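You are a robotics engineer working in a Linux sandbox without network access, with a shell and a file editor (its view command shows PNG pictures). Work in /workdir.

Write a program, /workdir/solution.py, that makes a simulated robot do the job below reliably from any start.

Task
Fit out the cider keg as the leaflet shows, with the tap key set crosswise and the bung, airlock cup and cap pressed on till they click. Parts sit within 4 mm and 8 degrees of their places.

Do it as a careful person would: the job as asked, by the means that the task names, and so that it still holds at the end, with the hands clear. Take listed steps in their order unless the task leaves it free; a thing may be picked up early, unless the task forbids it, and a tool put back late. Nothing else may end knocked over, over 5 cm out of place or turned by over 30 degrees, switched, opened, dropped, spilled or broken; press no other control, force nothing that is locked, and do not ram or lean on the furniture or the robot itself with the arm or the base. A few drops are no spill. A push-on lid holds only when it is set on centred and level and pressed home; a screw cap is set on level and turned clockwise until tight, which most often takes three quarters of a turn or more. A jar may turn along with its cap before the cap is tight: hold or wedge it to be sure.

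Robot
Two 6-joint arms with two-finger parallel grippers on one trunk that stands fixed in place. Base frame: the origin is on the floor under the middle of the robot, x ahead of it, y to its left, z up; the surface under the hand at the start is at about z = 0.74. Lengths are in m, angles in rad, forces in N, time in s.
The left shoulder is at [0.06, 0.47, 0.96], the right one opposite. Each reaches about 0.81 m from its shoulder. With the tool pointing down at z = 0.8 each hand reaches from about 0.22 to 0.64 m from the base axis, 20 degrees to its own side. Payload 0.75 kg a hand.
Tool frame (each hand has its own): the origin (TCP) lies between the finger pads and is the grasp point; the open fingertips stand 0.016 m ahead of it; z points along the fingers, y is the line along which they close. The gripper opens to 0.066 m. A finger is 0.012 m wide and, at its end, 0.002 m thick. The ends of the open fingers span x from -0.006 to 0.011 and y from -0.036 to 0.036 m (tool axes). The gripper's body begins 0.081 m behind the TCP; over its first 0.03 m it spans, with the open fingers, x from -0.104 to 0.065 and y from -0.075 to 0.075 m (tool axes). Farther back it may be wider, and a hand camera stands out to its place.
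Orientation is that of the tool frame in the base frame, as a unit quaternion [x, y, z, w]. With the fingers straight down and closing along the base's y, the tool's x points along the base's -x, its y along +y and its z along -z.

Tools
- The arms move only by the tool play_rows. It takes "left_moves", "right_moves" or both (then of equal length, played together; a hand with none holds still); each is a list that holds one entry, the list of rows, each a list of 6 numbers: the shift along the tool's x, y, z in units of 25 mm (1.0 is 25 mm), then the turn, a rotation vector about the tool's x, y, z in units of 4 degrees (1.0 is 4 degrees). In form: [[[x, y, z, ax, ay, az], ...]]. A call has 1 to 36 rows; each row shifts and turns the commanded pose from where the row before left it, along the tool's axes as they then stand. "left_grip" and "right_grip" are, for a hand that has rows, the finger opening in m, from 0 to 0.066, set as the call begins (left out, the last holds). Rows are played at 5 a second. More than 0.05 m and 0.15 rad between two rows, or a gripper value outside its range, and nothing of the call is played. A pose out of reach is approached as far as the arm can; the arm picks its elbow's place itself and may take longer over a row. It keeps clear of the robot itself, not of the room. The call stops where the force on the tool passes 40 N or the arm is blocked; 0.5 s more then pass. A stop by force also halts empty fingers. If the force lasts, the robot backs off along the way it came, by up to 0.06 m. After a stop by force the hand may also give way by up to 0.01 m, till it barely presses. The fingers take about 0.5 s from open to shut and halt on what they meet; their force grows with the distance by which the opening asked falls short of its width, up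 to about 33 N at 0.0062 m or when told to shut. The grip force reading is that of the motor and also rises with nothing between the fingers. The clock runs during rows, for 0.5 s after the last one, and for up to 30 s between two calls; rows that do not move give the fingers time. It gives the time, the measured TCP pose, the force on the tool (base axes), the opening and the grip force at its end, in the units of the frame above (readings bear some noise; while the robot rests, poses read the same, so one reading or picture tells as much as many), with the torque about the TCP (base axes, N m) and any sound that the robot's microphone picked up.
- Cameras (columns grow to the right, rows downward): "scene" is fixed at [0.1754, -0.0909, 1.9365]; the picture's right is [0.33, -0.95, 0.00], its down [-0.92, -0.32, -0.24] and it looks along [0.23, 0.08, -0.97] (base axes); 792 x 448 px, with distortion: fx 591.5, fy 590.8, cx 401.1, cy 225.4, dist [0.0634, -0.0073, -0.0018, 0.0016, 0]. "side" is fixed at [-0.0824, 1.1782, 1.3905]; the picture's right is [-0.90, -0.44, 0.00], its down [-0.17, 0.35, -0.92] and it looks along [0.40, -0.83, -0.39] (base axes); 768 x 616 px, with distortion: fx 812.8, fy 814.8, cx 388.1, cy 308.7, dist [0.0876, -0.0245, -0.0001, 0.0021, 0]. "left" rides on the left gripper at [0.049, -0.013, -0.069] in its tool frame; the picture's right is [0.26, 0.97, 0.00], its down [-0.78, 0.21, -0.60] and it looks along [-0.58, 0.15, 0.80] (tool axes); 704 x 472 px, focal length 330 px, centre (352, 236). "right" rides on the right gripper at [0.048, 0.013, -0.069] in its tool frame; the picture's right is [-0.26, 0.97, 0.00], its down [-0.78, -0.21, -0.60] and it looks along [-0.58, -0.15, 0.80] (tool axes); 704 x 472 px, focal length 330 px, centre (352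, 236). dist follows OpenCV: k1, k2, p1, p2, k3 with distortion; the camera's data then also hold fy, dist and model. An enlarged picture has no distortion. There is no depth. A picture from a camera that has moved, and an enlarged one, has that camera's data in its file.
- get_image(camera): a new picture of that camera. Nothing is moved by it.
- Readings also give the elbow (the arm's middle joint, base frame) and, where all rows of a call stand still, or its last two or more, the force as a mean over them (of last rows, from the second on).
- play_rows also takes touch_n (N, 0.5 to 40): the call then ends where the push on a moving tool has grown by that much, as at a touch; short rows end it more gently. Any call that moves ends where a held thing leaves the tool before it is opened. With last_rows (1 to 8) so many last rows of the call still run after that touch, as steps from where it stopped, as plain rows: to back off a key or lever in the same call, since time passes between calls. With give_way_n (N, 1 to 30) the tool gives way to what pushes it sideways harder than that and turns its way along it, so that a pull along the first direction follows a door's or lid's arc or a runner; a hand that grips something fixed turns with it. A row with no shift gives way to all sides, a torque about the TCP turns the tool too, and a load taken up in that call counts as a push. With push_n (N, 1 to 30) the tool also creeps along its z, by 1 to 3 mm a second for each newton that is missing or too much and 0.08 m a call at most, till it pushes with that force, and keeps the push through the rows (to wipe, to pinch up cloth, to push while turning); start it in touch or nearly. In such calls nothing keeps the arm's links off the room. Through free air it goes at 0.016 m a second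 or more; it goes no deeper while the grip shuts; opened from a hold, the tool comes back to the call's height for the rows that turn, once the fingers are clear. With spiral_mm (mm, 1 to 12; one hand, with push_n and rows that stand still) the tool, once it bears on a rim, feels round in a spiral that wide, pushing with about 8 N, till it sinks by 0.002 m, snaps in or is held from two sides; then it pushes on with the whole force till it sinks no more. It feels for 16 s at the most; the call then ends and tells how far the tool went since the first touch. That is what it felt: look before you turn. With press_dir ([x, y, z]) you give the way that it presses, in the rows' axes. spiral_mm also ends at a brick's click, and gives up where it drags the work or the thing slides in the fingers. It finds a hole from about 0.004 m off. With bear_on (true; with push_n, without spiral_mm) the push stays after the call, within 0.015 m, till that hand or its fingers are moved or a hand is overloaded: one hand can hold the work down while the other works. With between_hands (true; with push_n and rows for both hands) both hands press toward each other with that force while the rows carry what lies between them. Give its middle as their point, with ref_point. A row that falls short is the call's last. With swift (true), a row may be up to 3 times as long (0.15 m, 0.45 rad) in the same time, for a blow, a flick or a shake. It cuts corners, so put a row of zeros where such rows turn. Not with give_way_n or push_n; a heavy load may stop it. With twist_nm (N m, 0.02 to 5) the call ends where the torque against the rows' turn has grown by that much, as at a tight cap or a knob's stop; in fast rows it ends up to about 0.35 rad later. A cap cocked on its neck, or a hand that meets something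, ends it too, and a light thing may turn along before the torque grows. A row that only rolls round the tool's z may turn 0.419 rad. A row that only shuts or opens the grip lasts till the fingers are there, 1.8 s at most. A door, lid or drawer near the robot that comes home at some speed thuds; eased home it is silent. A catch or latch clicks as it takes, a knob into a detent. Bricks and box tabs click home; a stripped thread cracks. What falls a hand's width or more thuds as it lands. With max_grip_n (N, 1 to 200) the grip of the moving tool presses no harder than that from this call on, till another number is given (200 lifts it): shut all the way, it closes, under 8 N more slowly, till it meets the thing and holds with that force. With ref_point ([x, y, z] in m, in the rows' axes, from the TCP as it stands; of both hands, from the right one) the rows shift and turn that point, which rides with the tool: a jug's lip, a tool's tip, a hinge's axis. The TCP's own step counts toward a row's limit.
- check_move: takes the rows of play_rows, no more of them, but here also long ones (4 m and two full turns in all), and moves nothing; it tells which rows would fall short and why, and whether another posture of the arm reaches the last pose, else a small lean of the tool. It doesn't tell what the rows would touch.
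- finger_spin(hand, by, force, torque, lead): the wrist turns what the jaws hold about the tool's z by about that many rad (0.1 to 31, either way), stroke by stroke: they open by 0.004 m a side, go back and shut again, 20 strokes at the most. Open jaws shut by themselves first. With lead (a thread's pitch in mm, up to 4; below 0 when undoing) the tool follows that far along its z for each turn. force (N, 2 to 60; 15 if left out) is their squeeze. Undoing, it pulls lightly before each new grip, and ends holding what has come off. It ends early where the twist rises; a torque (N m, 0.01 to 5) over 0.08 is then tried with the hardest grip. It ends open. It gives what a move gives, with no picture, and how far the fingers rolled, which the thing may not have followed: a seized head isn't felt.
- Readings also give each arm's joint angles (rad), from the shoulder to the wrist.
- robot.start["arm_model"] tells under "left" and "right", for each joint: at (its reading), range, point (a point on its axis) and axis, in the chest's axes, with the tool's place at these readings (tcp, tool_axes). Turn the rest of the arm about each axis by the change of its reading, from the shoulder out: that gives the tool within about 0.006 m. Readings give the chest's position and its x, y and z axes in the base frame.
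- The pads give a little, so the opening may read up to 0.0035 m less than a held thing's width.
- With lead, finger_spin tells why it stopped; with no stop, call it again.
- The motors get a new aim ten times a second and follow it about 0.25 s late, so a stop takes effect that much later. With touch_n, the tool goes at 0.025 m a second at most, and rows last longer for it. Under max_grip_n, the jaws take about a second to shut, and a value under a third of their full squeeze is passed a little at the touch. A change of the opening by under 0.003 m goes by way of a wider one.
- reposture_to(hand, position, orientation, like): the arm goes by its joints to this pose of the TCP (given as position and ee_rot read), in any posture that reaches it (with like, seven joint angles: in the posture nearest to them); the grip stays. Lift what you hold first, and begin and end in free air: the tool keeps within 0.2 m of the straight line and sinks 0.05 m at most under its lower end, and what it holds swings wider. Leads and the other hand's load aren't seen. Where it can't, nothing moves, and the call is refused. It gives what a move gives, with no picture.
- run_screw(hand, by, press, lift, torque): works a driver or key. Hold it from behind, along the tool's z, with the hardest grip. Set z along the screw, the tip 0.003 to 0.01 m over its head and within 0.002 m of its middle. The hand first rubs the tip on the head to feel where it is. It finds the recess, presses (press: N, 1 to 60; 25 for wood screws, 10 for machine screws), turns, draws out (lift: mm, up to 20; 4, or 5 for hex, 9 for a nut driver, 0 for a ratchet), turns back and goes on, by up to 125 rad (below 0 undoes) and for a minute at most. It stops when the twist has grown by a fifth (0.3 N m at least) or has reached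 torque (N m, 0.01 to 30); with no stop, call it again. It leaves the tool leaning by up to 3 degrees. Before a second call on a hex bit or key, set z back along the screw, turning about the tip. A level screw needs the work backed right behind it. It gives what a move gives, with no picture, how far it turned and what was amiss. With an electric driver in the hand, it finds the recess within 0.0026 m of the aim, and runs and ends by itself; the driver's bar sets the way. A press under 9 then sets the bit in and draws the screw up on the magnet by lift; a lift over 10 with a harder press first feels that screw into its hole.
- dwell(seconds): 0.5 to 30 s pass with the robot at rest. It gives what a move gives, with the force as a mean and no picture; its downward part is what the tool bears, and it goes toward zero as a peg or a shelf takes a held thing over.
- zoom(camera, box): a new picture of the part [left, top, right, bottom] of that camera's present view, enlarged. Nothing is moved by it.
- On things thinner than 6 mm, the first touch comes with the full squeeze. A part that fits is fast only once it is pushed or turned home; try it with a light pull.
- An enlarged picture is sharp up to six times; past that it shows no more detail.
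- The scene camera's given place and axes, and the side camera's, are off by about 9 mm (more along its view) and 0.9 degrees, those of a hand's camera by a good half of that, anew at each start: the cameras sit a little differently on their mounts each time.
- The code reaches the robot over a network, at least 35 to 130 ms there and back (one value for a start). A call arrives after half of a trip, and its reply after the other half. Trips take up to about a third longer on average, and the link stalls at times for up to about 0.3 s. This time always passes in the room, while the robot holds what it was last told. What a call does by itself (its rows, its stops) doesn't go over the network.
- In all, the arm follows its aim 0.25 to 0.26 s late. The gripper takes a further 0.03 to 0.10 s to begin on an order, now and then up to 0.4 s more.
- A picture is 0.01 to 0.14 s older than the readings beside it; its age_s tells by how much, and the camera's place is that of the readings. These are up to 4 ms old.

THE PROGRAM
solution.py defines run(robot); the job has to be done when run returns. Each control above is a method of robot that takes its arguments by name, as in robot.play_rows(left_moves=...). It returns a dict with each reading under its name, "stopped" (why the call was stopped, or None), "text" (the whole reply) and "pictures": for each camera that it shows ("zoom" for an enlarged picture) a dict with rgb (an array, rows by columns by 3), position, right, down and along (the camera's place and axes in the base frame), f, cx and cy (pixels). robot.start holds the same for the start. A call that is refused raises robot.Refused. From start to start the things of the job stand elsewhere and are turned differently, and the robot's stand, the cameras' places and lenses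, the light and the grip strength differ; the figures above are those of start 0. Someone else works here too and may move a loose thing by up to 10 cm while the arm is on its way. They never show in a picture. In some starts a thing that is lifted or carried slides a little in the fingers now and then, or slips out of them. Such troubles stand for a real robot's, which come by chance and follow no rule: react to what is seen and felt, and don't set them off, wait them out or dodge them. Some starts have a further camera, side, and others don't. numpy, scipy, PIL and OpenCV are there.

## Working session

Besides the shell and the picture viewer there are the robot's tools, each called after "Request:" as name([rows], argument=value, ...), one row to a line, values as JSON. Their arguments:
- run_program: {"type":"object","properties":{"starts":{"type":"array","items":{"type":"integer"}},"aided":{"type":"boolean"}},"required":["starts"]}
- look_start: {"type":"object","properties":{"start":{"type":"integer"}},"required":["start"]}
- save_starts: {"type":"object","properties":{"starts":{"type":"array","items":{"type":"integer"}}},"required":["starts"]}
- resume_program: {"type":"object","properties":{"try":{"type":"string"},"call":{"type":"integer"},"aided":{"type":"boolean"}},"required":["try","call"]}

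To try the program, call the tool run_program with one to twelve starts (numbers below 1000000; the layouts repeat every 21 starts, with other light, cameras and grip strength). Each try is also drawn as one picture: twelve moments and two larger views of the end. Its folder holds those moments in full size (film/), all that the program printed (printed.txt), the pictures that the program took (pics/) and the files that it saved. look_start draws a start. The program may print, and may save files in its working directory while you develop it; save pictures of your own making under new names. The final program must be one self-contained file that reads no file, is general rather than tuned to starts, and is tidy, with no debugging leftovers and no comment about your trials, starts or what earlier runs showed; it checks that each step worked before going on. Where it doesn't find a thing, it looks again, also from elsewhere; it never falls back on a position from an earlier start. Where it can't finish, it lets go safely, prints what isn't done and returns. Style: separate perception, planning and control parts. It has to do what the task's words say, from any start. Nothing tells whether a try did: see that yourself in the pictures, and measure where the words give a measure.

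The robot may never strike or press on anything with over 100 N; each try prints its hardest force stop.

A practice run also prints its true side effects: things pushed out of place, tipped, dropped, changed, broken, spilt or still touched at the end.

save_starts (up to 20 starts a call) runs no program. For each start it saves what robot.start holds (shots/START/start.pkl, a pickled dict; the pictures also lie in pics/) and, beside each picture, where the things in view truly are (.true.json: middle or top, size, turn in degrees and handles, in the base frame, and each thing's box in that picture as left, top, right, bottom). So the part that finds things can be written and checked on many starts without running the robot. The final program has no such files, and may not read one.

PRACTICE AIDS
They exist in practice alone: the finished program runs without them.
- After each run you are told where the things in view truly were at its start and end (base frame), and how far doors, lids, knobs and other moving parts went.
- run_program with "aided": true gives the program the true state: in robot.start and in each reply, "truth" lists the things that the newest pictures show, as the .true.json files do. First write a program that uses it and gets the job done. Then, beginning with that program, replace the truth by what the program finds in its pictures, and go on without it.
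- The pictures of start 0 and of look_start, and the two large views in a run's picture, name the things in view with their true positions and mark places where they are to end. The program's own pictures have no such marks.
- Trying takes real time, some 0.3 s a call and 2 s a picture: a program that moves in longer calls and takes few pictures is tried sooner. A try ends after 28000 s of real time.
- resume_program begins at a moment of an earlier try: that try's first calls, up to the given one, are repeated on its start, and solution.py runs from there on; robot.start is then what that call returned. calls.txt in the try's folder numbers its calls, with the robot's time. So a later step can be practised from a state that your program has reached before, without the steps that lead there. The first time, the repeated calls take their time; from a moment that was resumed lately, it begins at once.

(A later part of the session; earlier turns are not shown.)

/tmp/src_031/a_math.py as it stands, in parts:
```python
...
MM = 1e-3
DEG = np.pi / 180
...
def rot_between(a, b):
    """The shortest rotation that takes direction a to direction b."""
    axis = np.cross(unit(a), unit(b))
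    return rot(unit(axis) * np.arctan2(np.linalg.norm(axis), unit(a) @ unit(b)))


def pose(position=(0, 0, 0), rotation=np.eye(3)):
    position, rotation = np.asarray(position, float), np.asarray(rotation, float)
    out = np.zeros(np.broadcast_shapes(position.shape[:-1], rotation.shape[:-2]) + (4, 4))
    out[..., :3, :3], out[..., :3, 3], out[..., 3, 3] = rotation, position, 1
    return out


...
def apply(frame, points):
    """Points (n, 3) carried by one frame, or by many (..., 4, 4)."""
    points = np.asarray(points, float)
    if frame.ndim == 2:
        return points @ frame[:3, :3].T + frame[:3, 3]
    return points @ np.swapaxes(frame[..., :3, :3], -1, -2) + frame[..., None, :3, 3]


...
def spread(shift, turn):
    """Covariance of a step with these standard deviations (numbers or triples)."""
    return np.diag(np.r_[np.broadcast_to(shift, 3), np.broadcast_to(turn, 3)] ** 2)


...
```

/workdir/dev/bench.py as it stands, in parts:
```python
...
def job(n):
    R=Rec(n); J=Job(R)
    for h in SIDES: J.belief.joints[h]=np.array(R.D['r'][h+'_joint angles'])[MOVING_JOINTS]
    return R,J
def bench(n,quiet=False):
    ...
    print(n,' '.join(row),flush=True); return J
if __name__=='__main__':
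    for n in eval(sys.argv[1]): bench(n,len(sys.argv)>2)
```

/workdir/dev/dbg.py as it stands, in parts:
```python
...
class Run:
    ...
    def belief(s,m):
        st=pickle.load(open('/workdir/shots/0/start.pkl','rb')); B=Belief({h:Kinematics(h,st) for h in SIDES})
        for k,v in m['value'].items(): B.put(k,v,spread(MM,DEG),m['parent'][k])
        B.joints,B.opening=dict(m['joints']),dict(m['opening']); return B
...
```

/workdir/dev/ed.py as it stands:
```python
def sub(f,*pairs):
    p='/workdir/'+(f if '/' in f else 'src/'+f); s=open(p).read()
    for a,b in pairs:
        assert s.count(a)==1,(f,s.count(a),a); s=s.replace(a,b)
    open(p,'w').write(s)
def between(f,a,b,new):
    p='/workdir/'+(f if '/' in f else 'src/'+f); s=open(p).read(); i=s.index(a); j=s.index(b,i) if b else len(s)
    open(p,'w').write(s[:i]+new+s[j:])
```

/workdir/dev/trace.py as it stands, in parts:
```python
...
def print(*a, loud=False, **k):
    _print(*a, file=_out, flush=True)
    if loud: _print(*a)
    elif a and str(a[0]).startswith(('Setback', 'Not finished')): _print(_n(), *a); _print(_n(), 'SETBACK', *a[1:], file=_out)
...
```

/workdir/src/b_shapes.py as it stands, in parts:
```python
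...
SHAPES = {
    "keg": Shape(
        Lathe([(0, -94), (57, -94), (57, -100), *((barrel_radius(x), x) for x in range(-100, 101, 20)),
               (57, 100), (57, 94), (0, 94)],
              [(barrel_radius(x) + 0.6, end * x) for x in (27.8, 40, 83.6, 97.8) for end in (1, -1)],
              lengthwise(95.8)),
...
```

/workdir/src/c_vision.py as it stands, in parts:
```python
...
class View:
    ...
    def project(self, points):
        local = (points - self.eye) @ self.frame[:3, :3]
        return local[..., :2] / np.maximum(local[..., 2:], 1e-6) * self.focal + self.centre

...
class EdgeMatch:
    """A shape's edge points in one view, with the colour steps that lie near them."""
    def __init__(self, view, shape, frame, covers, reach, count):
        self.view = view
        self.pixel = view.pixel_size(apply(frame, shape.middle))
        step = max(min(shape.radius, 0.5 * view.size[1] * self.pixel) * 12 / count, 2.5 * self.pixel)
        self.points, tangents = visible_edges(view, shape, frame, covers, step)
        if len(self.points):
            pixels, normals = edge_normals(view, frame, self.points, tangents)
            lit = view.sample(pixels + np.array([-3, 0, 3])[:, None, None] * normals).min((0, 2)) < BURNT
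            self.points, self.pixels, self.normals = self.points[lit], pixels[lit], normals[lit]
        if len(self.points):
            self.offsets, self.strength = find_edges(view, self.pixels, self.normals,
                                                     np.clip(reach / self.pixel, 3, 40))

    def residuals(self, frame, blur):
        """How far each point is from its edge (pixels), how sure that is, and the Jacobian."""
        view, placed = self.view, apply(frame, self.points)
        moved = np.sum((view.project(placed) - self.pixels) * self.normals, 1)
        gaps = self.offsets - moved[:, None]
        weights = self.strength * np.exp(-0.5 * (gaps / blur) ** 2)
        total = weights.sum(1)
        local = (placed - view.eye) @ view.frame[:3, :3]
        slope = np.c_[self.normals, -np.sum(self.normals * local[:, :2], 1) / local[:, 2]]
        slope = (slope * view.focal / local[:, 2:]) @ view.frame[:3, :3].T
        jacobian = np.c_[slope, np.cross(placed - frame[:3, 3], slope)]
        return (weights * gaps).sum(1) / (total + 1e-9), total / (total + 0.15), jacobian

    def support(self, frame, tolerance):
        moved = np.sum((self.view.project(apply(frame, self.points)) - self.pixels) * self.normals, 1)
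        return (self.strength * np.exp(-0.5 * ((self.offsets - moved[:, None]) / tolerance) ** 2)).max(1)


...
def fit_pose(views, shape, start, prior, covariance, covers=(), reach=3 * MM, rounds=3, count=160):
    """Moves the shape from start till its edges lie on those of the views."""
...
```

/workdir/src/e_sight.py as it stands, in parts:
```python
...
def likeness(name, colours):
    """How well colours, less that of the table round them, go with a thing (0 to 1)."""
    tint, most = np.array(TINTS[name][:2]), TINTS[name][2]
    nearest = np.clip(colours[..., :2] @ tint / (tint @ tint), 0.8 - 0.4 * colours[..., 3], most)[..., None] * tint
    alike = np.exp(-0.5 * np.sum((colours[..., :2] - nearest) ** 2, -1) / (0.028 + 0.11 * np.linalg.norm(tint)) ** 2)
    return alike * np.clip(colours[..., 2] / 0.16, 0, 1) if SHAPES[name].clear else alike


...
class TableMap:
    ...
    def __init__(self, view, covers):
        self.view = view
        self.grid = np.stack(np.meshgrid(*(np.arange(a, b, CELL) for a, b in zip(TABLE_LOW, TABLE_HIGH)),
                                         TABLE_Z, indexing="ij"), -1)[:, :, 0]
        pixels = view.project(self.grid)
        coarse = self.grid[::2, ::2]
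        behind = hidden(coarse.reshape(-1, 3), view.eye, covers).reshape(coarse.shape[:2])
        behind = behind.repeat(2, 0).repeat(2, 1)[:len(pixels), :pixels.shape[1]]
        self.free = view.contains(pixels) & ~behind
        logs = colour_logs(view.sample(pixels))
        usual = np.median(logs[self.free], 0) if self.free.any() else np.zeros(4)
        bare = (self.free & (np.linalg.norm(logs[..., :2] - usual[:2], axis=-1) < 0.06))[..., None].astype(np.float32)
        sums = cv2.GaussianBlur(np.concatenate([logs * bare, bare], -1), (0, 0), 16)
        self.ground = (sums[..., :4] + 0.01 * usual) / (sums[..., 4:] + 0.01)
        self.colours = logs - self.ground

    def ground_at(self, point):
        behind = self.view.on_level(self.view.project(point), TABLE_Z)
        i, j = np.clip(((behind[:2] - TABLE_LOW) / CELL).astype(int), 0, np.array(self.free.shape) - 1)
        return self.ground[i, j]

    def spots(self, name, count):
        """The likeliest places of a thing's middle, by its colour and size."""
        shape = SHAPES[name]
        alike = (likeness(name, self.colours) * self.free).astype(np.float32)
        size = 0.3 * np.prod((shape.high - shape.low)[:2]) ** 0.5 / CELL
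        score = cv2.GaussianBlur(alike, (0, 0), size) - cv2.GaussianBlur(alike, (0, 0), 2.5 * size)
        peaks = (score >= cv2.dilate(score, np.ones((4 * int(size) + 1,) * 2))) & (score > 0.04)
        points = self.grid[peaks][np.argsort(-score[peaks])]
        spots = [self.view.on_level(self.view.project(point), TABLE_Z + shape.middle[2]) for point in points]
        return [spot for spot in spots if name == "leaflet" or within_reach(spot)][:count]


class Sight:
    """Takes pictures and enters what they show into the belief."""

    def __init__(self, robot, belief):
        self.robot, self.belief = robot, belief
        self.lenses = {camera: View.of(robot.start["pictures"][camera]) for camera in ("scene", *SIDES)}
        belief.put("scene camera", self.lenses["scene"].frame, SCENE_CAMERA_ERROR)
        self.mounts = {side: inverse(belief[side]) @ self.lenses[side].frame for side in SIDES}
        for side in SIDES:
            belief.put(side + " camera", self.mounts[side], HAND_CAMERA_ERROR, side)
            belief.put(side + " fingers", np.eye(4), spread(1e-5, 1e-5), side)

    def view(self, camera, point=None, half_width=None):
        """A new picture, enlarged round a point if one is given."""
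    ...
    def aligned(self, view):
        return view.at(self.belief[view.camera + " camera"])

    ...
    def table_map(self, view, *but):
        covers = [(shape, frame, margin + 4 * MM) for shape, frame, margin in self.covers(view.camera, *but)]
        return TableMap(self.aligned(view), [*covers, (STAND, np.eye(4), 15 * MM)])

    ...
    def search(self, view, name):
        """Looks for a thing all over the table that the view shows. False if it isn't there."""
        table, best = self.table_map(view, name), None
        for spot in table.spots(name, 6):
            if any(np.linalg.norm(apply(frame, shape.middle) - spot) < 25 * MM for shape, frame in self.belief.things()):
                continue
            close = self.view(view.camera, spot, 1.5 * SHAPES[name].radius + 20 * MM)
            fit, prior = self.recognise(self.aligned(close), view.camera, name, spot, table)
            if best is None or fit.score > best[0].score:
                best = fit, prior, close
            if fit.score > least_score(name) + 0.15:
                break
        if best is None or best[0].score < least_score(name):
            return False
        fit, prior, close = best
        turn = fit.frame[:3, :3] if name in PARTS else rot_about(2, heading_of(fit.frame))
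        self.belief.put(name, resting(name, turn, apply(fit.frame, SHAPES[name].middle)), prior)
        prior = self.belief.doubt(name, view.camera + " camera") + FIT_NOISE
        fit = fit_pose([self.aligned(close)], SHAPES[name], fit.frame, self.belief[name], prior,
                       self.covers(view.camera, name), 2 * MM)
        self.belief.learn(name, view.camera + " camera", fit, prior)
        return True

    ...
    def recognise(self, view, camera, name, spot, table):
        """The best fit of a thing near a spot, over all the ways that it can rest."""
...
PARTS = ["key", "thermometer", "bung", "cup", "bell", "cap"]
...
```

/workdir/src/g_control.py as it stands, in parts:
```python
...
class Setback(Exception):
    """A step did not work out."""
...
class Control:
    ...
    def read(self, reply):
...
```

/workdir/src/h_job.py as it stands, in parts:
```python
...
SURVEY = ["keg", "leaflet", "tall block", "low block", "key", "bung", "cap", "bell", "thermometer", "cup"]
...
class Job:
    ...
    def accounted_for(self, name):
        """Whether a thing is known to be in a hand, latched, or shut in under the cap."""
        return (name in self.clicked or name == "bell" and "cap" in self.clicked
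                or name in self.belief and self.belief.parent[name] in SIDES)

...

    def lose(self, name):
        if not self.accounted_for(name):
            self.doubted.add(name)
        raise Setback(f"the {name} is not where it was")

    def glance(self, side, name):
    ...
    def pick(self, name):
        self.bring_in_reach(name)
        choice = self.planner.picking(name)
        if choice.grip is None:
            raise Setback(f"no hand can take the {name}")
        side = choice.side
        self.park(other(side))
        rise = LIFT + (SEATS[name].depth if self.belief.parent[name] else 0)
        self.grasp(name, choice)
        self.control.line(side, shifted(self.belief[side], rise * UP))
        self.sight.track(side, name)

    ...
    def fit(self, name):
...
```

View /tmp/o.png

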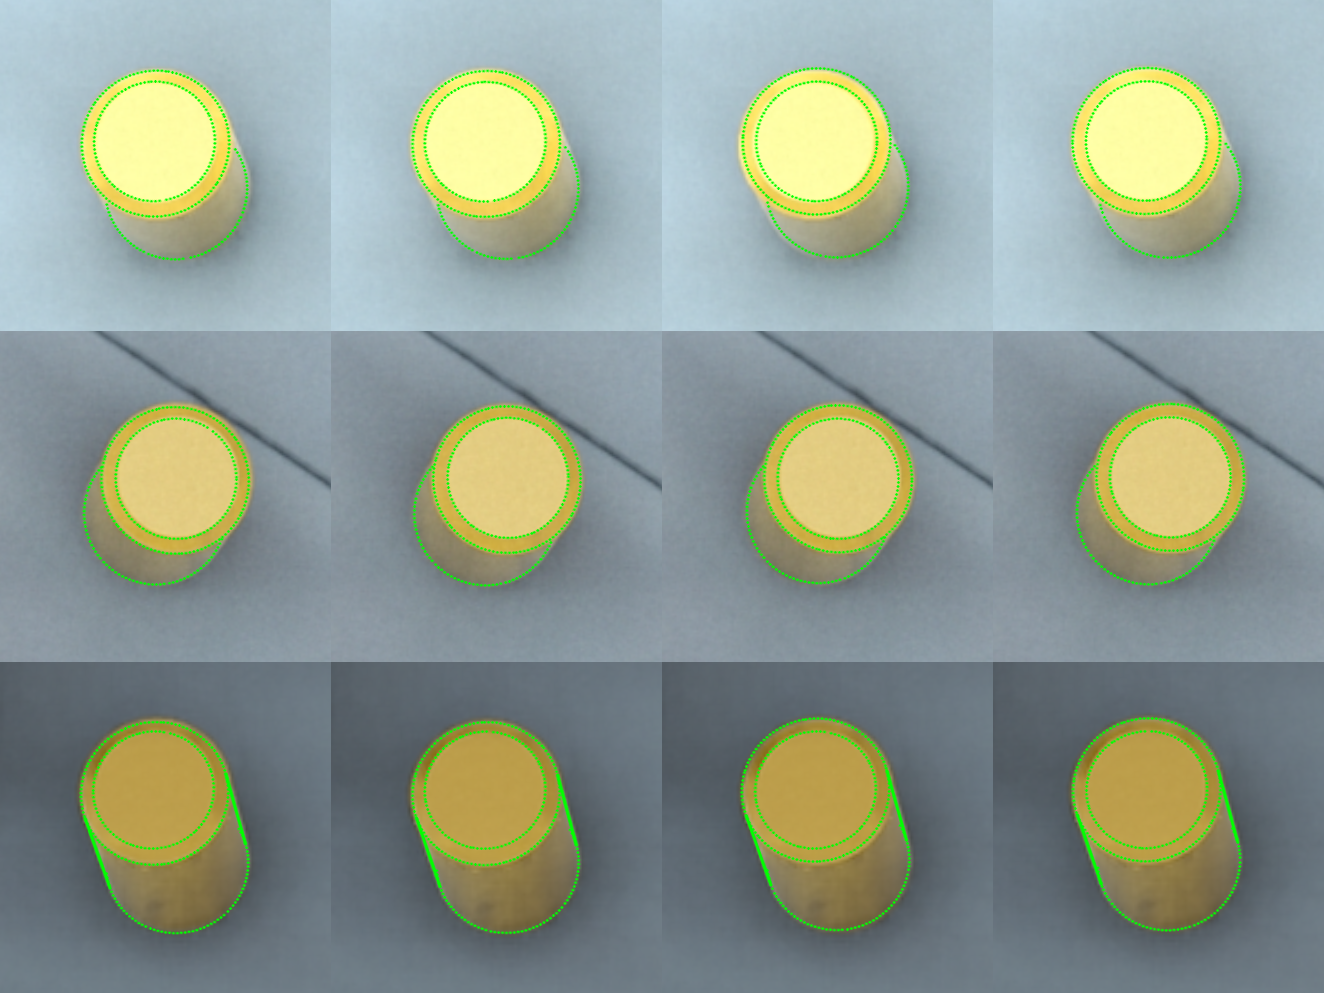

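```bash
cd /workdir; cat > /tmp/a.py <<'E'
exec(open('/workdir/dev/bench.py').read().split("if __name__")[0])
import __main__
for n in (12,9):
    name='bell'; R,J=job(n); S,B=J.sight,J.belief; view=S.view('scene')
    for k in SURVEY[:SURVEY.index(name)]: J.search(view,k)
    table=S.table_map(view,name); spot=table.spots(name,5)[0]; v=S.aligned(S.view('scene',spot,1.5*SHAPES[name].radius+20*MM))
    old=fit_pose; got=[]
    def fp(views,shape,start,*a,**k):
        f=old(views,shape,start,*a,**k); got.append((start,f,f.score)); return f
    __main__.fit_pose=fp; S.recognise(v,'scene',name,spot,table); __main__.fit_pose=old
    f=got[0][1]; m=EdgeMatch(v,SHAPES[name],f.frame,[],0.6*MM,160); sup=m.support(f.frame,1.0); print(got[0][2],sup.mean())
    r=np.hypot(*m.points[:,:2].T)*1e3; z=m.points[:,2]*1e3; out=np.sign(np.sum(m.normals*(m.pixels-v.project(apply(f.frame,m.points*[0,0,1]))),1))
    for key in sorted(set(zip(r.round(),z.round()))):
        k=(r.round()==key[0])&(z.round()==key[1]); print(key,k.sum(),sup[k].mean().round(2),(m.offsets[k,0]*out[k]).round(1)[::2],m.strength[k,0].mean().round(2))
E
python /tmp/a.py; grep -n "class Lathe" -A42 src/a_math.py | cut -d- -f2- | head -60
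```

```text
0.21142953463155711 0.7500131031459112
(np.float64(9.0), np.float64(45.0)) 27 0.94 [0.2 0.1 0.2 0.  0.1 0.2 0.1 0.2 0.1 0.1 0.1 0.1 0.1 0.2] 0.95
(np.float64(11.0), np.float64(0.0)) 19 0.66 [1.1 0.6 0.6 0.4 0.7 0.7 0.6 0.6 0.9 1.8] 0.87
(np.float64(11.0), np.float64(43.0)) 35 0.65 [1.  0.9 0.8 0.9 0.9 1.  0.8 0.9 0.9 0.7 0.8 0.8 1.4 0.9 0.7 0.7 0.7 1.1] 0.98
0.36186266337921025 0.7610323060316582
(np.float64(9.0), np.float64(45.0)) 27 0.91 [0.1 0.2 0.  0.1 0.1 0.2 0.1 0.1 0.1 0.  0.  0.1 0.2 0. ] 0.91
(np.float64(11.0), np.float64(0.0)) 19 0.65 [0.8 0.7 0.5 0.5 0.9 1.7 0.6 0.4 0.3 0.4] 0.83
(np.float64(11.0), np.float64(43.0)) 35 0.71 [0.8 0.7 0.8 0.7 1.2 0.9 0.8 0.7 0.7 0.8 0.8 0.7 0.7 0.8 0.9 0.9 0.7 0.7] 0.97
112:class Lathe:
    """A solid of revolution about the z axis of its frame.

    profile: its section as (radius, height) corners, from the bottom round the outside.
    rims: the circles that show as edges in a picture.
    """
    CELL, PAD = 0.25 * MM, 24 * MM

    def __init__(self, profile, rims=(), frame=np.eye(4)):
        self.profile = np.array(profile, float) * MM
        self.rims = np.array(rims, float).reshape(-1, 2) * MM
        self.frame, self.into = frame, inverse(frame)
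        self.low = np.array([0, self.profile[:, 1].min() - self.PAD])
        self.high = self.profile.max(0) + self.PAD
        radius, height = self.profile[:, 0].max(), self.profile[:, 1]
        self.corners = apply(frame, list(itertools.product(
            (-radius, radius), (-radius, radius), (height.min(), height.max()))))

    def table(self):
        """The signed distance from the profile on a grid of radii and heights."""
        grid = np.stack(np.meshgrid(*(np.arange(a, b + 2 * self.CELL, self.CELL)
                                      for a, b in zip(self.low, self.high)), indexing="ij"), -1)
        nearest, inside = np.full(grid.shape[:2], np.inf), np.zeros(grid.shape[:2], bool)
        for a, b in zip(self.profile, np.roll(self.profile, -1, 0)):
            if a[0] == b[0] == 0:
                continue
            share = np.clip((grid - a) @ (b - a) / ((b - a) @ (b - a)), 0, 1)
            nearest = np.minimum(nearest, np.linalg.norm(grid - a - share[..., None] * (b - a), axis=-1))
            if a[1] != b[1]:
                crossing = a[0] + (grid[..., 1] - a[1]) * (b[0] - a[0]) / (b[1] - a[1])
                inside ^= ((a[1] > grid[..., 1]) != (b[1] > grid[..., 1])) & (grid[..., 0] < crossing)
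        return np.where(inside, -nearest, nearest)

    def distance(self, points):
        local = apply(self.into, points)
        radius, height = np.hypot(local[..., 0], local[..., 1]), local[..., 2]
        r, z = np.minimum(radius, self.high[0]), np.clip(height, self.low[1], self.high[1])
        i, j = (r / self.CELL + 0.5).astype(int), ((z - self.low[1]) / self.CELL + 0.5).astype(int)
        return self.table[i, j] + 0.8 * np.hypot(radius - r, height - z)

    def edges(self, eye, step):
        """Points and tangents of the rims and of the outline as seen from the eye."""
```

```bash
cd /workdir; sed -n 1,58p src/b_shapes.py; grep -n "^class Shape" -A30 src/a_math.py | cut -d- -f2-
```

```text
def barrel_radius(x):
    return 75.8 - 13.8 * (x / 100) ** 2


def socket(radius, bore, bottom, top, x):
    """An upright tube with a chamfered mouth, x along the keg."""
    profile = [(0, bottom), (radius, bottom), (radius, top), (bore + 1.5, top), (bore, top - 1.5),
               (bore, bottom + 2), (0, bottom + 2)]
    return Lathe(profile, [(radius, bottom), (radius, top), (bore, top - 1.5)], pose([x * MM, 0, 0]))


def lengthwise(height):
    return pose(height * MM * UP, rot_about(1, np.pi / 2))


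def hole_rim(radius, height, x=0):
    return Lathe([(0, height - 1), (radius, height - 1), (radius, height), (0, height)], [(radius, height)],
                 pose([x * MM, 0, 0]))


# The keg's origin is on the table under the bunghole, with x toward the tap. A part's origin
# is at its lower end as fitted, with z upward.
SHAPES = {
    "keg": Shape(
        Lathe([(0, -94), (57, -94), (57, -100), *((barrel_radius(x), x) for x in range(-100, 101, 20)),
               (57, 100), (57, 94), (0, 94)],
              [(barrel_radius(x) + 0.6, end * x) for x in (27.8, 40, 83.6, 97.8) for end in (1, -1)],
              lengthwise(95.8)),
        Lathe([(0, 160), (21.9, 160), (21.9, 179.1), (13.2, 179.1), (13.2, 165), (0, 165)],
              [(21.9, 179.1), (13.2, 179.1)]),
        socket(8.8, 3.35, 160, 183, -51.8),
        socket(12, 7.3, 50.2, 77, 141.7),
        Lathe([(0, 29), (5.5, 29), (7, 51), (0, 51)], frame=pose([141.7 * MM, 0, 0])),
        Lathe([(0, 94), (8.2, 94), (8.2, 132), (0, 132)], frame=lengthwise(62.9)),
        *(Hull([(end * x, side * y, z) for x in (55.5, 72) for y, z in ((76.4, 0), (76.4, 15), (50, 50))
                for side in (1, -1)]) for end in (1, -1))),
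    "tall block": Shape(box((-65, 65), (-40, 40), (0, 72), drawn=True)),
    "low block": Shape(box((-35, 35), (-35, 35), (0, 28), drawn=True), hole_rim(5.3, 28)),
    "key": Shape(
        Lathe([(0, 0), (5.5, 0), (7, 2), (7, 24), (10.5, 24), (10.5, 28), (4.5, 34), (0, 34)],
              [(5.5, 0), (7, 2), (10.5, 24), (10.5, 28)]),
        box((-22, 22), (-6, 6), (34, 46), drawn=True, rounding=2)),
    "thermometer": Shape(Lathe([(0, 0), (1.2, 0), (3, 6), (3, 60), (20, 64), (20, 76), (0, 76)],
                               [(1.2, 0), (20, 64), (20, 76)])),
    "bung": Shape(Lathe([(5.2, 0), (11.2, 0), (13, 5), (13, 17), (18, 17), (18, 29.2), (17.2, 30), (6.7, 30),
                         (5.2, 28.5)], [(11.2, 0), (18, 17), (18, 29.2), (5.2, 28.5)])),
    "cup": Shape(Lathe([(0, 0), (3.4, 0), (4.9, 3), (4.9, 23), (18, 26), (18, 72), (15.5, 72), (15.5, 29), (4.9, 29),
                        (4.9, 75), (3.1, 79), (0, 79)], [(3.4, 0), (18, 26), (18, 72), (15.5, 72), (3.1, 79)]),
                 clear=True),
    "bell": Shape(Lathe([(0, 0), (11, 0), (11, 43), (9, 45), (0, 45)], [(11, 0), (9, 0), (11, 43), (9, 45)])),
    "cap": Shape(Lathe([(0, 0), (21, 0), (21, 25), (19, 27), (0, 27)], [(21, 0), (18.3, 0), (21, 25), (19, 27)])),
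    "leaflet": Shape(Hull([(x, y, z) for y, z in ((0, 0), (151, 265), (193, 0)) for x in (-210, 210)],
                          [(0, 1), (0, 2), (1, 3), (2, 3)])),
}
STAND = Shape(box((-300, 170), (-650, 650), (700, 820)),
              *(box((-25, 145), (y - 85, y + 85), (740, 930), rounding=60) for y in (470, -470)))
208:class Shape:
    """A rigid thing made of solids. A clear one hides nothing."""

    def __init__(self, *solids, clear=False):
        self.solids, self.clear = solids, clear
        corners = np.vstack([solid.corners for solid in solids])
        self.low, self.high = corners.min(0), corners.max(0)
        self.middle, self.radius = (self.low + self.high) / 2, np.linalg.norm(self.high - self.low) / 2

    def distance(self, points, within=np.inf):
        """Signed distance of the points from the surface, cut off at within."""
        out = np.full(points.shape[:-1], float(within))
        for solid in self.solids:
            low, high = solid.corners.min(0) - within, solid.corners.max(0) + within
            near = ((points > low) & (points < high)).all(-1)
            if near.any():
                out[near] = np.minimum(out[near], solid.distance(points[near]))
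        return out

    def edges(self, eye, step):
        found = [pair for solid in self.solids for pair in solid.edges(eye, step)]
        return np.vstack([p for p, _ in found]), np.vstack([t for _, t in found])
```

```bash
cd /workdir; python - <<'E'
exec(open('/workdir/dev/ed.py').read())
sub('a_math.py',('''        self.solids, self.clear = solids, clear
''','''        self.solids, self.clear = solids, clear
        self.round = len(solids) == 1 and isinstance(solids[0], Lathe)
'''))
sub('c_vision.py',('''        self.view = view
        self.pixel =''','''        self.view, self.shape, self.turn = view, shape, frame[:3, :3]
        self.pixel ='''),
('''    def residuals(self, frame, blur):
        """How far each point is from its edge (pixels), how sure that is, and the Jacobian."""
        view, placed = self.view, apply(frame, self.points)
        moved = np.sum((view.project(placed) - self.pixels) * self.normals, 1)
        gaps = self.offsets - moved[:, None]
''','''    def place(self, frame):
        """The points at another pose, and their gaps to the colour steps. A round thing's spin moves none."""
        if self.shape.round:
            frame = pose(frame[:3, 3], rot_between(self.turn[:, 2], frame[:3, 2]) @ self.turn)
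        placed = apply(frame, self.points)
        return placed, self.offsets - np.sum((self.view.project(placed) - self.pixels) * self.normals, 1)[:, None]

    def residuals(self, frame, blur):
        """How far each point is from its edge (pixels), how sure that is, and the Jacobian."""
        view, (placed, gaps) = self.view, self.place(frame)
'''),
('''        moved = np.sum((self.view.project(apply(frame, self.points)) - self.pixels) * self.normals, 1)
        return (self.strength * np.exp(-0.5 * ((self.offsets - moved[:, None]) / tolerance) ** 2)).max(1)
''','''        return (self.strength * np.exp(-0.5 * (self.place(frame)[1] / tolerance) ** 2)).max(1)
'''))
sub('e_sight.py',('''0.8 - 0.4 * colours[..., 3], most)''','''0.8 - 0.13 / strength * colours[..., 3], most)'''),
('''    nearest = np.clip(''','''    strength = np.linalg.norm(tint)
    nearest = np.clip('''),('(0.028 + 0.11 * np.linalg.norm(tint))','(0.028 + 0.11 * strength)'),
('''        self.colours = logs - self.ground
''','''        self.colours = logs - self.ground
        plain = cv2.findNonZero(cv2.erode(bare[..., 0].astype(np.uint8), np.ones((9, 9))))
        self.table = np.zeros(self.free.shape, np.uint8)
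        if plain is not None:
            cv2.fillConvexPoly(self.table, cv2.convexHull(plain), 1)
'''),
('''        alike = (likeness(name, self.colours) * self.free).astype(np.float32)
''','''        alike = (likeness(name, self.colours) * self.free * (name == "leaflet" or self.table)).astype(np.float32)
'''))
E
grep -n "def rot_between" -A8 src/a_math.py
cat > /tmp/a.py <<'E'
exec(open('/workdir/dev/bench.py').read().split("if __name__")[0])
acc={}
for n in [23,32,52,36,61,48,35,49,53,59,62,26,0,1,2,3,4,5,6,7,8,9,12]:
    R,J=job(n); S,B=J.sight,J.belief; view=S.view('scene')
    for k in SURVEY: J.search(view,k)
    for name in PARTS[1:]:
        if name not in B: print(n,name,'missing'); continue
        v=S.aligned(S.view('scene',apply(B[name],SHAPES[name].middle),0.05)); f=fit_pose([v],SHAPES[name],B[name],B[name],spread((MM,MM,0.1*MM),0.5*DEG),[],1.5*MM,3).frame
        m=EdgeMatch(v,SHAPES[name],f,[],0.8*MM,160)
        r=np.hypot(*m.points[:,:2].T)*1e3; z=m.points[:,2]*1e3; out=np.sign(np.sum(m.normals*(m.pixels-v.project(apply(f,m.points*[0,0,1]))),1))
        for rim in SHAPES[name].solids[0].rims*1e3:
            k=(abs(r-rim[0])<.05)&(abs(z-rim[1])<.05)&(m.strength[:,0]>0.6)
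            if k.sum()>8: acc.setdefault((name,*rim.round(1)),[]).append(np.median(m.offsets[k,0]*out[k])*m.pixel*1e3)
for k,v in sorted(acc.items()): print(k[0],float(k[1]),float(k[2]),len(v),'%.2f +- %.2f'%(np.median(v),np.std(v)))
E
python /tmp/a.py
```

```text
50:def rot_between(a, b):
51-    """The shortest rotation that takes direction a to direction b."""
52-    axis = np.cross(unit(a), unit(b))
53-    return rot(unit(axis) * np.arctan2(np.linalg.norm(axis), unit(a) @ unit(b)))
54-
55-
56-def pose(position=(0, 0, 0), rotation=np.eye(3)):
57-    position, rotation = np.asarray(position, float), np.asarray(rotation, float)
58-    out = np.zeros(np.broadcast_shapes(position.shape[:-1], rotation.shape[:-2]) + (4, 4))
bell 9.0 45.0 23 -0.01 +- 0.09
bell 11.0 0.0 23 0.04 +- 0.02
bell 11.0 43.0 23 0.20 +- 0.03
bung 5.2 28.5 23 -0.01 +- 0.04
bung 11.2 0.0 5 -0.03 +- 0.04
bung 18.0 17.0 23 0.01 +- 0.14
bung 18.0 29.2 23 0.01 +- 0.07
cap 19.0 27.0 23 0.02 +- 0.04
cap 21.0 0.0 23 -0.01 +- 0.02
cap 21.0 25.0 23 -0.01 +- 0.02
cup 15.5 72.0 19 0.12 +- 0.96
cup 18.0 26.0 23 0.13 +- 0.18
cup 18.0 72.0 23 -0.16 +- 0.09
thermometer 20.0 64.0 23 0.03 +- 0.07
thermometer 20.0 76.0 23 -0.17 +- 0.46
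```

```bash
cd /workdir; python - <<'E'
exec(open('/workdir/dev/ed.py').read())
sub('b_shapes.py',('[(11, 0), (9, 0), (11, 43), (9, 45)]','[(11, 0), (9, 0), (11.2, 43), (9, 45)]'))
E
(python dev/bench.py "[23,32,52,36,61,48]+list(range(10))" > /tmp/b1 2>&1 &  python dev/bench.py "[35,49,53,59,62,26]+list(range(10,21))" > /tmp/b2 2>&1; wait); cat /tmp/b1 /tmp/b2 | sed 's/ key / /; s/keg 0.9[0-9] //'
```

```text
23 lea 0.96#2 tal 0.87 low 0.87 bun 0.97/0.18 cap 0.91 bel 0.91 the 0.84/0.32 cup 0.62
32 lea 0.95 tal 0.95 low 0.89 bun 0.97/0.31 cap 0.93 bel 0.84 the 0.87/0.36 cup 0.76
52 lea 0.93#2 tal 0.91 low 0.87 bun 0.95/0.20 cap 0.93 bel 0.86 the 0.84#2/0.34 cup 0.56
36 lea 0.95 tal 0.90 low 0.87 bun 0.86 cap 0.91 bel 0.86 the 0.89/0.32 cup 0.59
61 lea 0.92 tal 0.92 low 0.84 bun 0.95 cap 0.88 bel 0.80 the 0.79/0.34 cup 0.64
48 lea 0.98 tal 0.88 low 0.81 bun 0.92 cap 0.92 bel 0.80 the 0.82/0.51 cup 0.68
0 lea 0.94 tal 0.88 low 0.81 bun 0.93 cap 0.90 bel 0.84 the 0.72/0.26 cup 0.50
1 lea 0.93 tal 0.86 low 0.77 bun 0.96/0.10 cap 0.91 bel 0.82 the 0.60#2/0.29 cup 0.58/0.06
2 lea 0.89 tal 0.88 low 0.82 bun 0.93 cap 0.93 bel 0.86 the 0.82/0.27 cup 0.58
3 lea 0.96 tal 0.90 low 0.84 bun 0.96 cap 0.88 bel 0.89 the 0.90/0.36 cup 0.64
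4 lea 0.95 tal 0.91 low 0.80 bun 0.91 cap 0.91 bel 0.85 the 0.71/0.32 cup 0.59/0.31
5 lea 0.93 tal 0.88 low 0.83 bun 0.95/0.09 cap 0.93 bel 0.80 the 0.84/0.45 cup 0.57
6 lea 0.91 tal 0.88 low 0.86 bun 0.88/0.18 cap 0.95 bel 0.91 the 0.89/0.31 cup 0.65/0.04
7 lea 0.95 tal 0.88 low 0.83 bun 0.96 cap 0.94 bel 0.83 the 0.85/0.32 cup 0.66
8 lea 0.97 tal 0.88 low 0.88 bun 0.92/0.13 cap 0.94 bel 0.93 the 0.85/0.35 cup 0.57/0.06
9 lea 0.83#2 tal 0.92 low 0.82 bun 0.95/0.10 cap 0.89 bel 0.88 the 0.83/0.35 cup 0.48
35 lea 0.98 tal 0.95 low 0.90 bun 0.93/0.21 cap 0.92 bel 0.92 the 0.77/0.42 cup 0.60
49 lea 0.96 tal 0.89 low 0.90 bun 0.92/0.11 cap 0.94 bel 0.90 the 0.83/0.46 cup 0.65/0.10
53 lea 0.95 tal 0.92 low 0.87 bun 0.87/0.14 cap 0.92 bel 0.87 the 0.90/0.41 cup 0.57
59 lea 0.98 tal 0.92 low 0.83 bun 0.93/0.15 cap 0.93 bel 0.89 the 0.89/0.39 cup 0.64/0.03
62 lea 0.97 tal 0.92 low 0.94 bun 0.91/0.10 cap 0.92 bel 0.93 the 0.86/0.44 cup 0.69/0.06
26 lea 0.90 tal 0.87#2 low 0.85 bun 0.95 cap 0.80 bel 0.83 the 0.74/0.46 cup 0.68#2/0.40
10 lea 0.92 tal 0.85 low 0.81 bun 0.94 cap 0.92 bel 0.86 the 0.85/0.38 cup 0.66/0.36
11 lea 0.97 tal 0.95 low 0.83 bun 0.95 cap 0.93 bel 0.90 the 0.87/0.47 cup 0.60/0.03
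12 lea 0.94 tal 0.92 low 0.85 bun 0.94 cap 0.90 bel 0.90 the 0.82/0.37 cup 0.52
13 lea 0.95 tal 0.93 low 0.85 bun 0.94 cap 0.89 bel 0.88 the 0.81/0.33 cup 0.59
14 lea 0.94 tal 0.88 low 0.88 bun 0.94 cap 0.94 bel 0.84 the 0.72#2/0.31 cup 0.59
15 lea 0.93 tal 0.89 low 0.82 bun 0.97 cap 0.89 bel 0.85 the 0.82/0.40 cup 0.57
16 lea 0.86 tal 0.91 low 0.84 bun 0.94 cap 0.92 bel 0.87 the 0.87/0.34 cup 0.57
17 lea 0.97 tal 0.89 low 0.80 bun 0.96 cap 0.90 bel 0.89 the 0.78/0.29 cup 0.60
18 lea 0.93 tal 0.87 low 0.85 bun 0.95 cap 0.92 bel 0.91 the 0.81/0.34 cup 0.61
19 lea 0.97 tal 0.93 low 0.88 bun 0.94/0.09 cap 0.93 bel 0.89 the 0.91/0.37 cup 0.60/0.06
20 lea 0.95 tal 0.93 low 0.82 bun 0.92/0.13 cap 0.94 bel 0.86 the 0.81/0.52 cup 0.66/0.02
```

```bash
cd /workdir; python - <<'E'
exec(open('/workdir/dev/ed.py').read())
sub('e_sight.py',('''        self.robot, self.belief = robot, belief
        self.lenses''','''        self.robot, self.belief, self.refuted = robot, belief, {name: [] for name in SHAPES}
        self.lenses'''),
('''    """Takes pictures and enters what they show into the belief."""
''','''    """Takes pictures and enters what they show into the belief.

    refuted: for each thing, the places where it was believed to be and then proved not to be.
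    """
'''),
('''            if best is None or fit.score > best[0].score:
                best = fit, prior, close''','''            fit.score *= 0.85 ** sum(np.linalg.norm(place - spot) < 40 * MM for place in self.refuted[name])
            if best is None or fit.score > best[0].score:
                best = fit, prior, close'''),
('table.spots(name, 6)','table.spots(name, 7)'))
sub('h_job.py',('''    def lose(self, name):
        if not self.accounted_for(name):
            self.doubted.add(name)
        raise Setback(f"the {name} is not where it was")
''','''    def lose(self, name, complaint="is not where it was"):
        if not self.accounted_for(name):
            self.doubted.add(name)
            self.sight.refuted[name].append(apply(self.belief[name], SHAPES[name].middle))
        raise Setback(f"the {name} {complaint}")
'''),
('''            raise Setback(f"no hand can take the {name}")
''','''            self.lose(name, "can't be taken")
'''))
E
cat > dev/ctx.sh <<'E'
#!/bin/bash
# ctx.sh run pattern before after
grep -B${3:-8} -A${4:-2} -E "$2" /workdir/runs/$1/log.txt | grep -v "^Setback" | cut -c1-${5:-125}
E
chmod +x dev/ctx.sh; dev/ctx.sh 039_start47 "SETBACK" 12 32
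```

```text
#196 t=272 GRASP cup R x0 z58 w36 p30 o58 c0.3
   #197 grip r 58 -> 58.1 F0
   #198 move r 482mm short[-1.1 2.3 -0.1][0.1 -0.2 0.1] F[-8.7 -3.1 0.1]
   #199 see r/cup 0.46 n176 d[-1.3 0.5 0.2][0.0 -0.6 7.3] sd[1.2 1.3 3.6]
   #200 move r 56mm short[-0.1 -0.6 1.2][0.1 0.2 0.1] F[-5.0 -2.5 2.0]
   #201 see r/cup 0.47 n178 d[0.0 0.8 -0.7][-0.3 -0.1 -1.6] sd[0.6 0.8 0.9]
   #202 move r 35mm short[0.9 -1.7 -0.2][0.1 0.3 -0.5] F[-8.6 -4.4 2.8]
   #203 see r/cup 0.47 n179 d[0.3 0.4 0.1][-0.1 -0.1 -0.3] sd[0.5 0.6 0.6]
   #204 move r 20mm short[0.3 0.4 -0.1][-0.0 -0.2 0.3] F[-8.7 -4.7 2.9]
   #205 grip r 0 -> 34.8 F33
   #206 TEXT stopped in row 7 (right hand): the held thing left the tool; the commanded pose is now the measured one
#206 SETBACK the right arm was stopped: stopped in row 7 (right hand): the held thing left the tool; the commanded pose is no
#206 t=290 GET_CLEAR
   #207 grip l 66 -> 66.0 F0
   #208 grip r 9 -> 7.9 F0
#208 t=292 SURVEY
   #209 move r 551mm short[3.2 1.1 -1.4][-0.9 1.1 0.1] F[5.1 -4.2 2.4]
   #211 see s/keg 0.93 n159 d[-0.1 -0.2 0.1][0.1 -0.0 0.1] sd[0.5 0.5 0.8]
   #212 see s/leaflet 0.52 n71 d[-0.2 -0.0 0.4][-0.1 0.1 0.0] sd[0.5 0.6 1.0]
   #213 see s/tall block 0.85 n110 d[0.2 0.1 -0.2][0.1 -0.0 0.0] sd[0.4 0.5 0.9]
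   #214 see s/low block 0.58 n99 d[-0.2 -1.3 0.0][0.1 -0.0 0.1] sd[0.4 0.4 0.9]
   #215 see s/key 0.88 n74 d[-0.1 0.0 -0.0][0.0 0.0 0.0] sd[0.5 0.6 1.0]
   #216 see s/cap 0.96 n123 d[0.0 -0.0 -0.3][0.0 0.0 0.1] sd[0.6 0.5 3.4]
   #217 see s/bell 0.86 n80 d[0.1 -0.2 0.4][0.0 0.0 -2.3] sd[0.5 1.2 4.5]
   #218 see s/thermometer 0.61 n62 d[0.1 -1.4 -2.0][-0.8 -0.5 -0.3] sd[1.3 1.3 3.5]
   #222 search scene cup [568.4 -200.1 758.6] tilt 90
#222 t=297 SEARCH_BY_HAND
#222 t=297 FIT thermometer
#222 t=297 PICK thermometer
#222 t=297 GRASP thermometer R x0 z70 w40 p30 o62 c0.2
   #223 grip r 62 -> 62.4 F0
   #224 move r 526mm short[-0.9 0.7 0.4][0.3 -0.1 0.0] F[-2.0 -7.4 -0.9]
   #225 see r/thermometer 0.59 n68 d[-0.5 2.2 6.2][1.0 2.4 1.3] sd[1.4 1.5 3.3]
   #226 move r 51mm short[-0.4 -0.3 -0.1][-0.1 0.4 0.2] F[0.4 1.0 4.2]
   #227 see r/thermometer 0.73 n70 d[0.6 1.1 -0.1][0.3 0.2 0.0] sd[0.8 0.8 0.7]
   #228 move r 35mm short[0.2 -0.1 0.3][0.3 0.1 -0.2] F[0.2 -0.5 3.3]
   #229 see r/thermometer 0.73 n72 d[0.6 0.7 0.1][0.2 -0.1 -0.0] sd[0.6 0.6 0.6]
   #230 move r 20mm short[0.6 0.7 1.5][0.2 -0.1 0.2] F[-1.4 -3.9 2.6]
   #231 move r 2mm short[0.0 -1.3 0.6][-0.1 -0.3 -0.2] F[-1.8 -2.7 -2.0]
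   #232 move r 1mm short[-0.3 0.0 0.6][0.2 0.2 -0.2] F[5.1 9.6 -2.7]
   #233 grip r 0 -> 38.4 F33
   #234 move r 105mm short[0.9 0.4 -1.5][-0.5 -0.1 0.0] F[0.6 0.0 -4.7]
   #235 see r/thermometer 0.72 n84 d[-2.2 -0.5 1.1][-0.5 1.9 -0.0] sd[2.8 2.4 1.1]
#235 t=320 INSERT thermometer o62 c0.1
```

```bash
cd /workdir; grep -E "t=|SETBACK|search|heard" runs/039_start43/log.txt | cut -c1-110 | grep -v -E "SURVEY|GET_CLEAR|SEARCH_BY|FIT|PICK" | tail -n +12
```

```text
#40 t=72 TURN_KEY
#56 t=115 GRASP key L x-15 z40 w12 p40 o34 c4.3
#69 t=133 PASS_OVER key
#71 t=139 GRASP key R x-15 z40 w12 p60 o34 c3.3
#86 t=159 INSERT key o21 c7.8
#105 SETBACK the right arm doesn't reach
   #120 search scene thermometer [709.3 226.7 777.5] tilt 180
#132 t=197 GRASP thermometer L x0 z11 w6 p-145 o28 c10.0
#146 t=224 PASS_OVER thermometer
#148 t=233 GRASP thermometer R x0 z70 w40 p45 o62 c0.4
#162 t=255 INSERT thermometer o62 c0.3
   #179 TEXT heard: thud
#183 SETBACK the thermometer is not where it was
   #196 search scene thermometer [527.2 177.6 777.7] tilt 180
#197 t=294 GRASP thermometer L x0 z25 w6 p-145 o28 c7.6
#208 t=311 PASS_OVER thermometer
#211 t=323 GRASP thermometer R x0 z70 w40 p50 o62 c0.5
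#224 t=344 INSERT thermometer o62 c0.4
   #242 TEXT heard: thud
#246 SETBACK the thermometer is not where it was
   #259 search scene thermometer [456.1 470.6 753.3] tilt 76
#260 t=384 GRASP thermometer L x0 z70 w40 p40 o62 c0.4
#271 t=400 INSERT thermometer o62 c0.2
#305 t=431 GRASP bung L x0 z30 w36 p30 o58 c0.6
#316 t=448 INSERT bung o58 c0.3
   #327 TEXT heard: snap
#342 t=477 GRASP cup R x0 z58 w36 p50 o58 c5.8
#352 t=495 INSERT cup o58 c0.2
   #367 TEXT heard: thud
#370 t=513 TAP cup
#401 SETBACK the cup doesn't click
   #415 search scene cup [226.7 198.7 758.8] tilt 90
#415 t=560 GRASP cup L x0 z58 w36 p80 o58 c1.9
#429 t=580 INSERT cup o58 c0.4
#447 t=599 TAP cup
   #463 TEXT heard: snap
#474 t=626 GRASP bell R x0 z41 w22 p40 o44 c0.7
#477 SETBACK the bell is not where it was
   #488 search scene bell [566.5 -357.7 763.4] tilt 0
#489 t=640 GRASP bell R x0 z41 w22 p40 o44 c0.7
#500 t=656 INSERT bell o44 c0.5
#526 t=683 GRASP cap R x0 z17 w42 p40 o64 c1.1
#529 SETBACK the cap is not where it was
   #539 search scene cap [452.3 -346.2 753.1] tilt 0
#541 t=698 GRASP cap R x0 z17 w42 p40 o64 c0.7
#552 t=715 INSERT cap o64 c0.1
   #562 TEXT heard: pop
#567 SETBACK the cap doesn't sit right
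#579 t=741 PRESS bung
   #590 TEXT heard: snap
#593 t=762 GRASP cap L x0 z17 w42 p30 o64 c0.2
#606 t=782 INSERT cap o64 c0.1
#619 t=796 TAP cap
   #635 TEXT heard: snap
```

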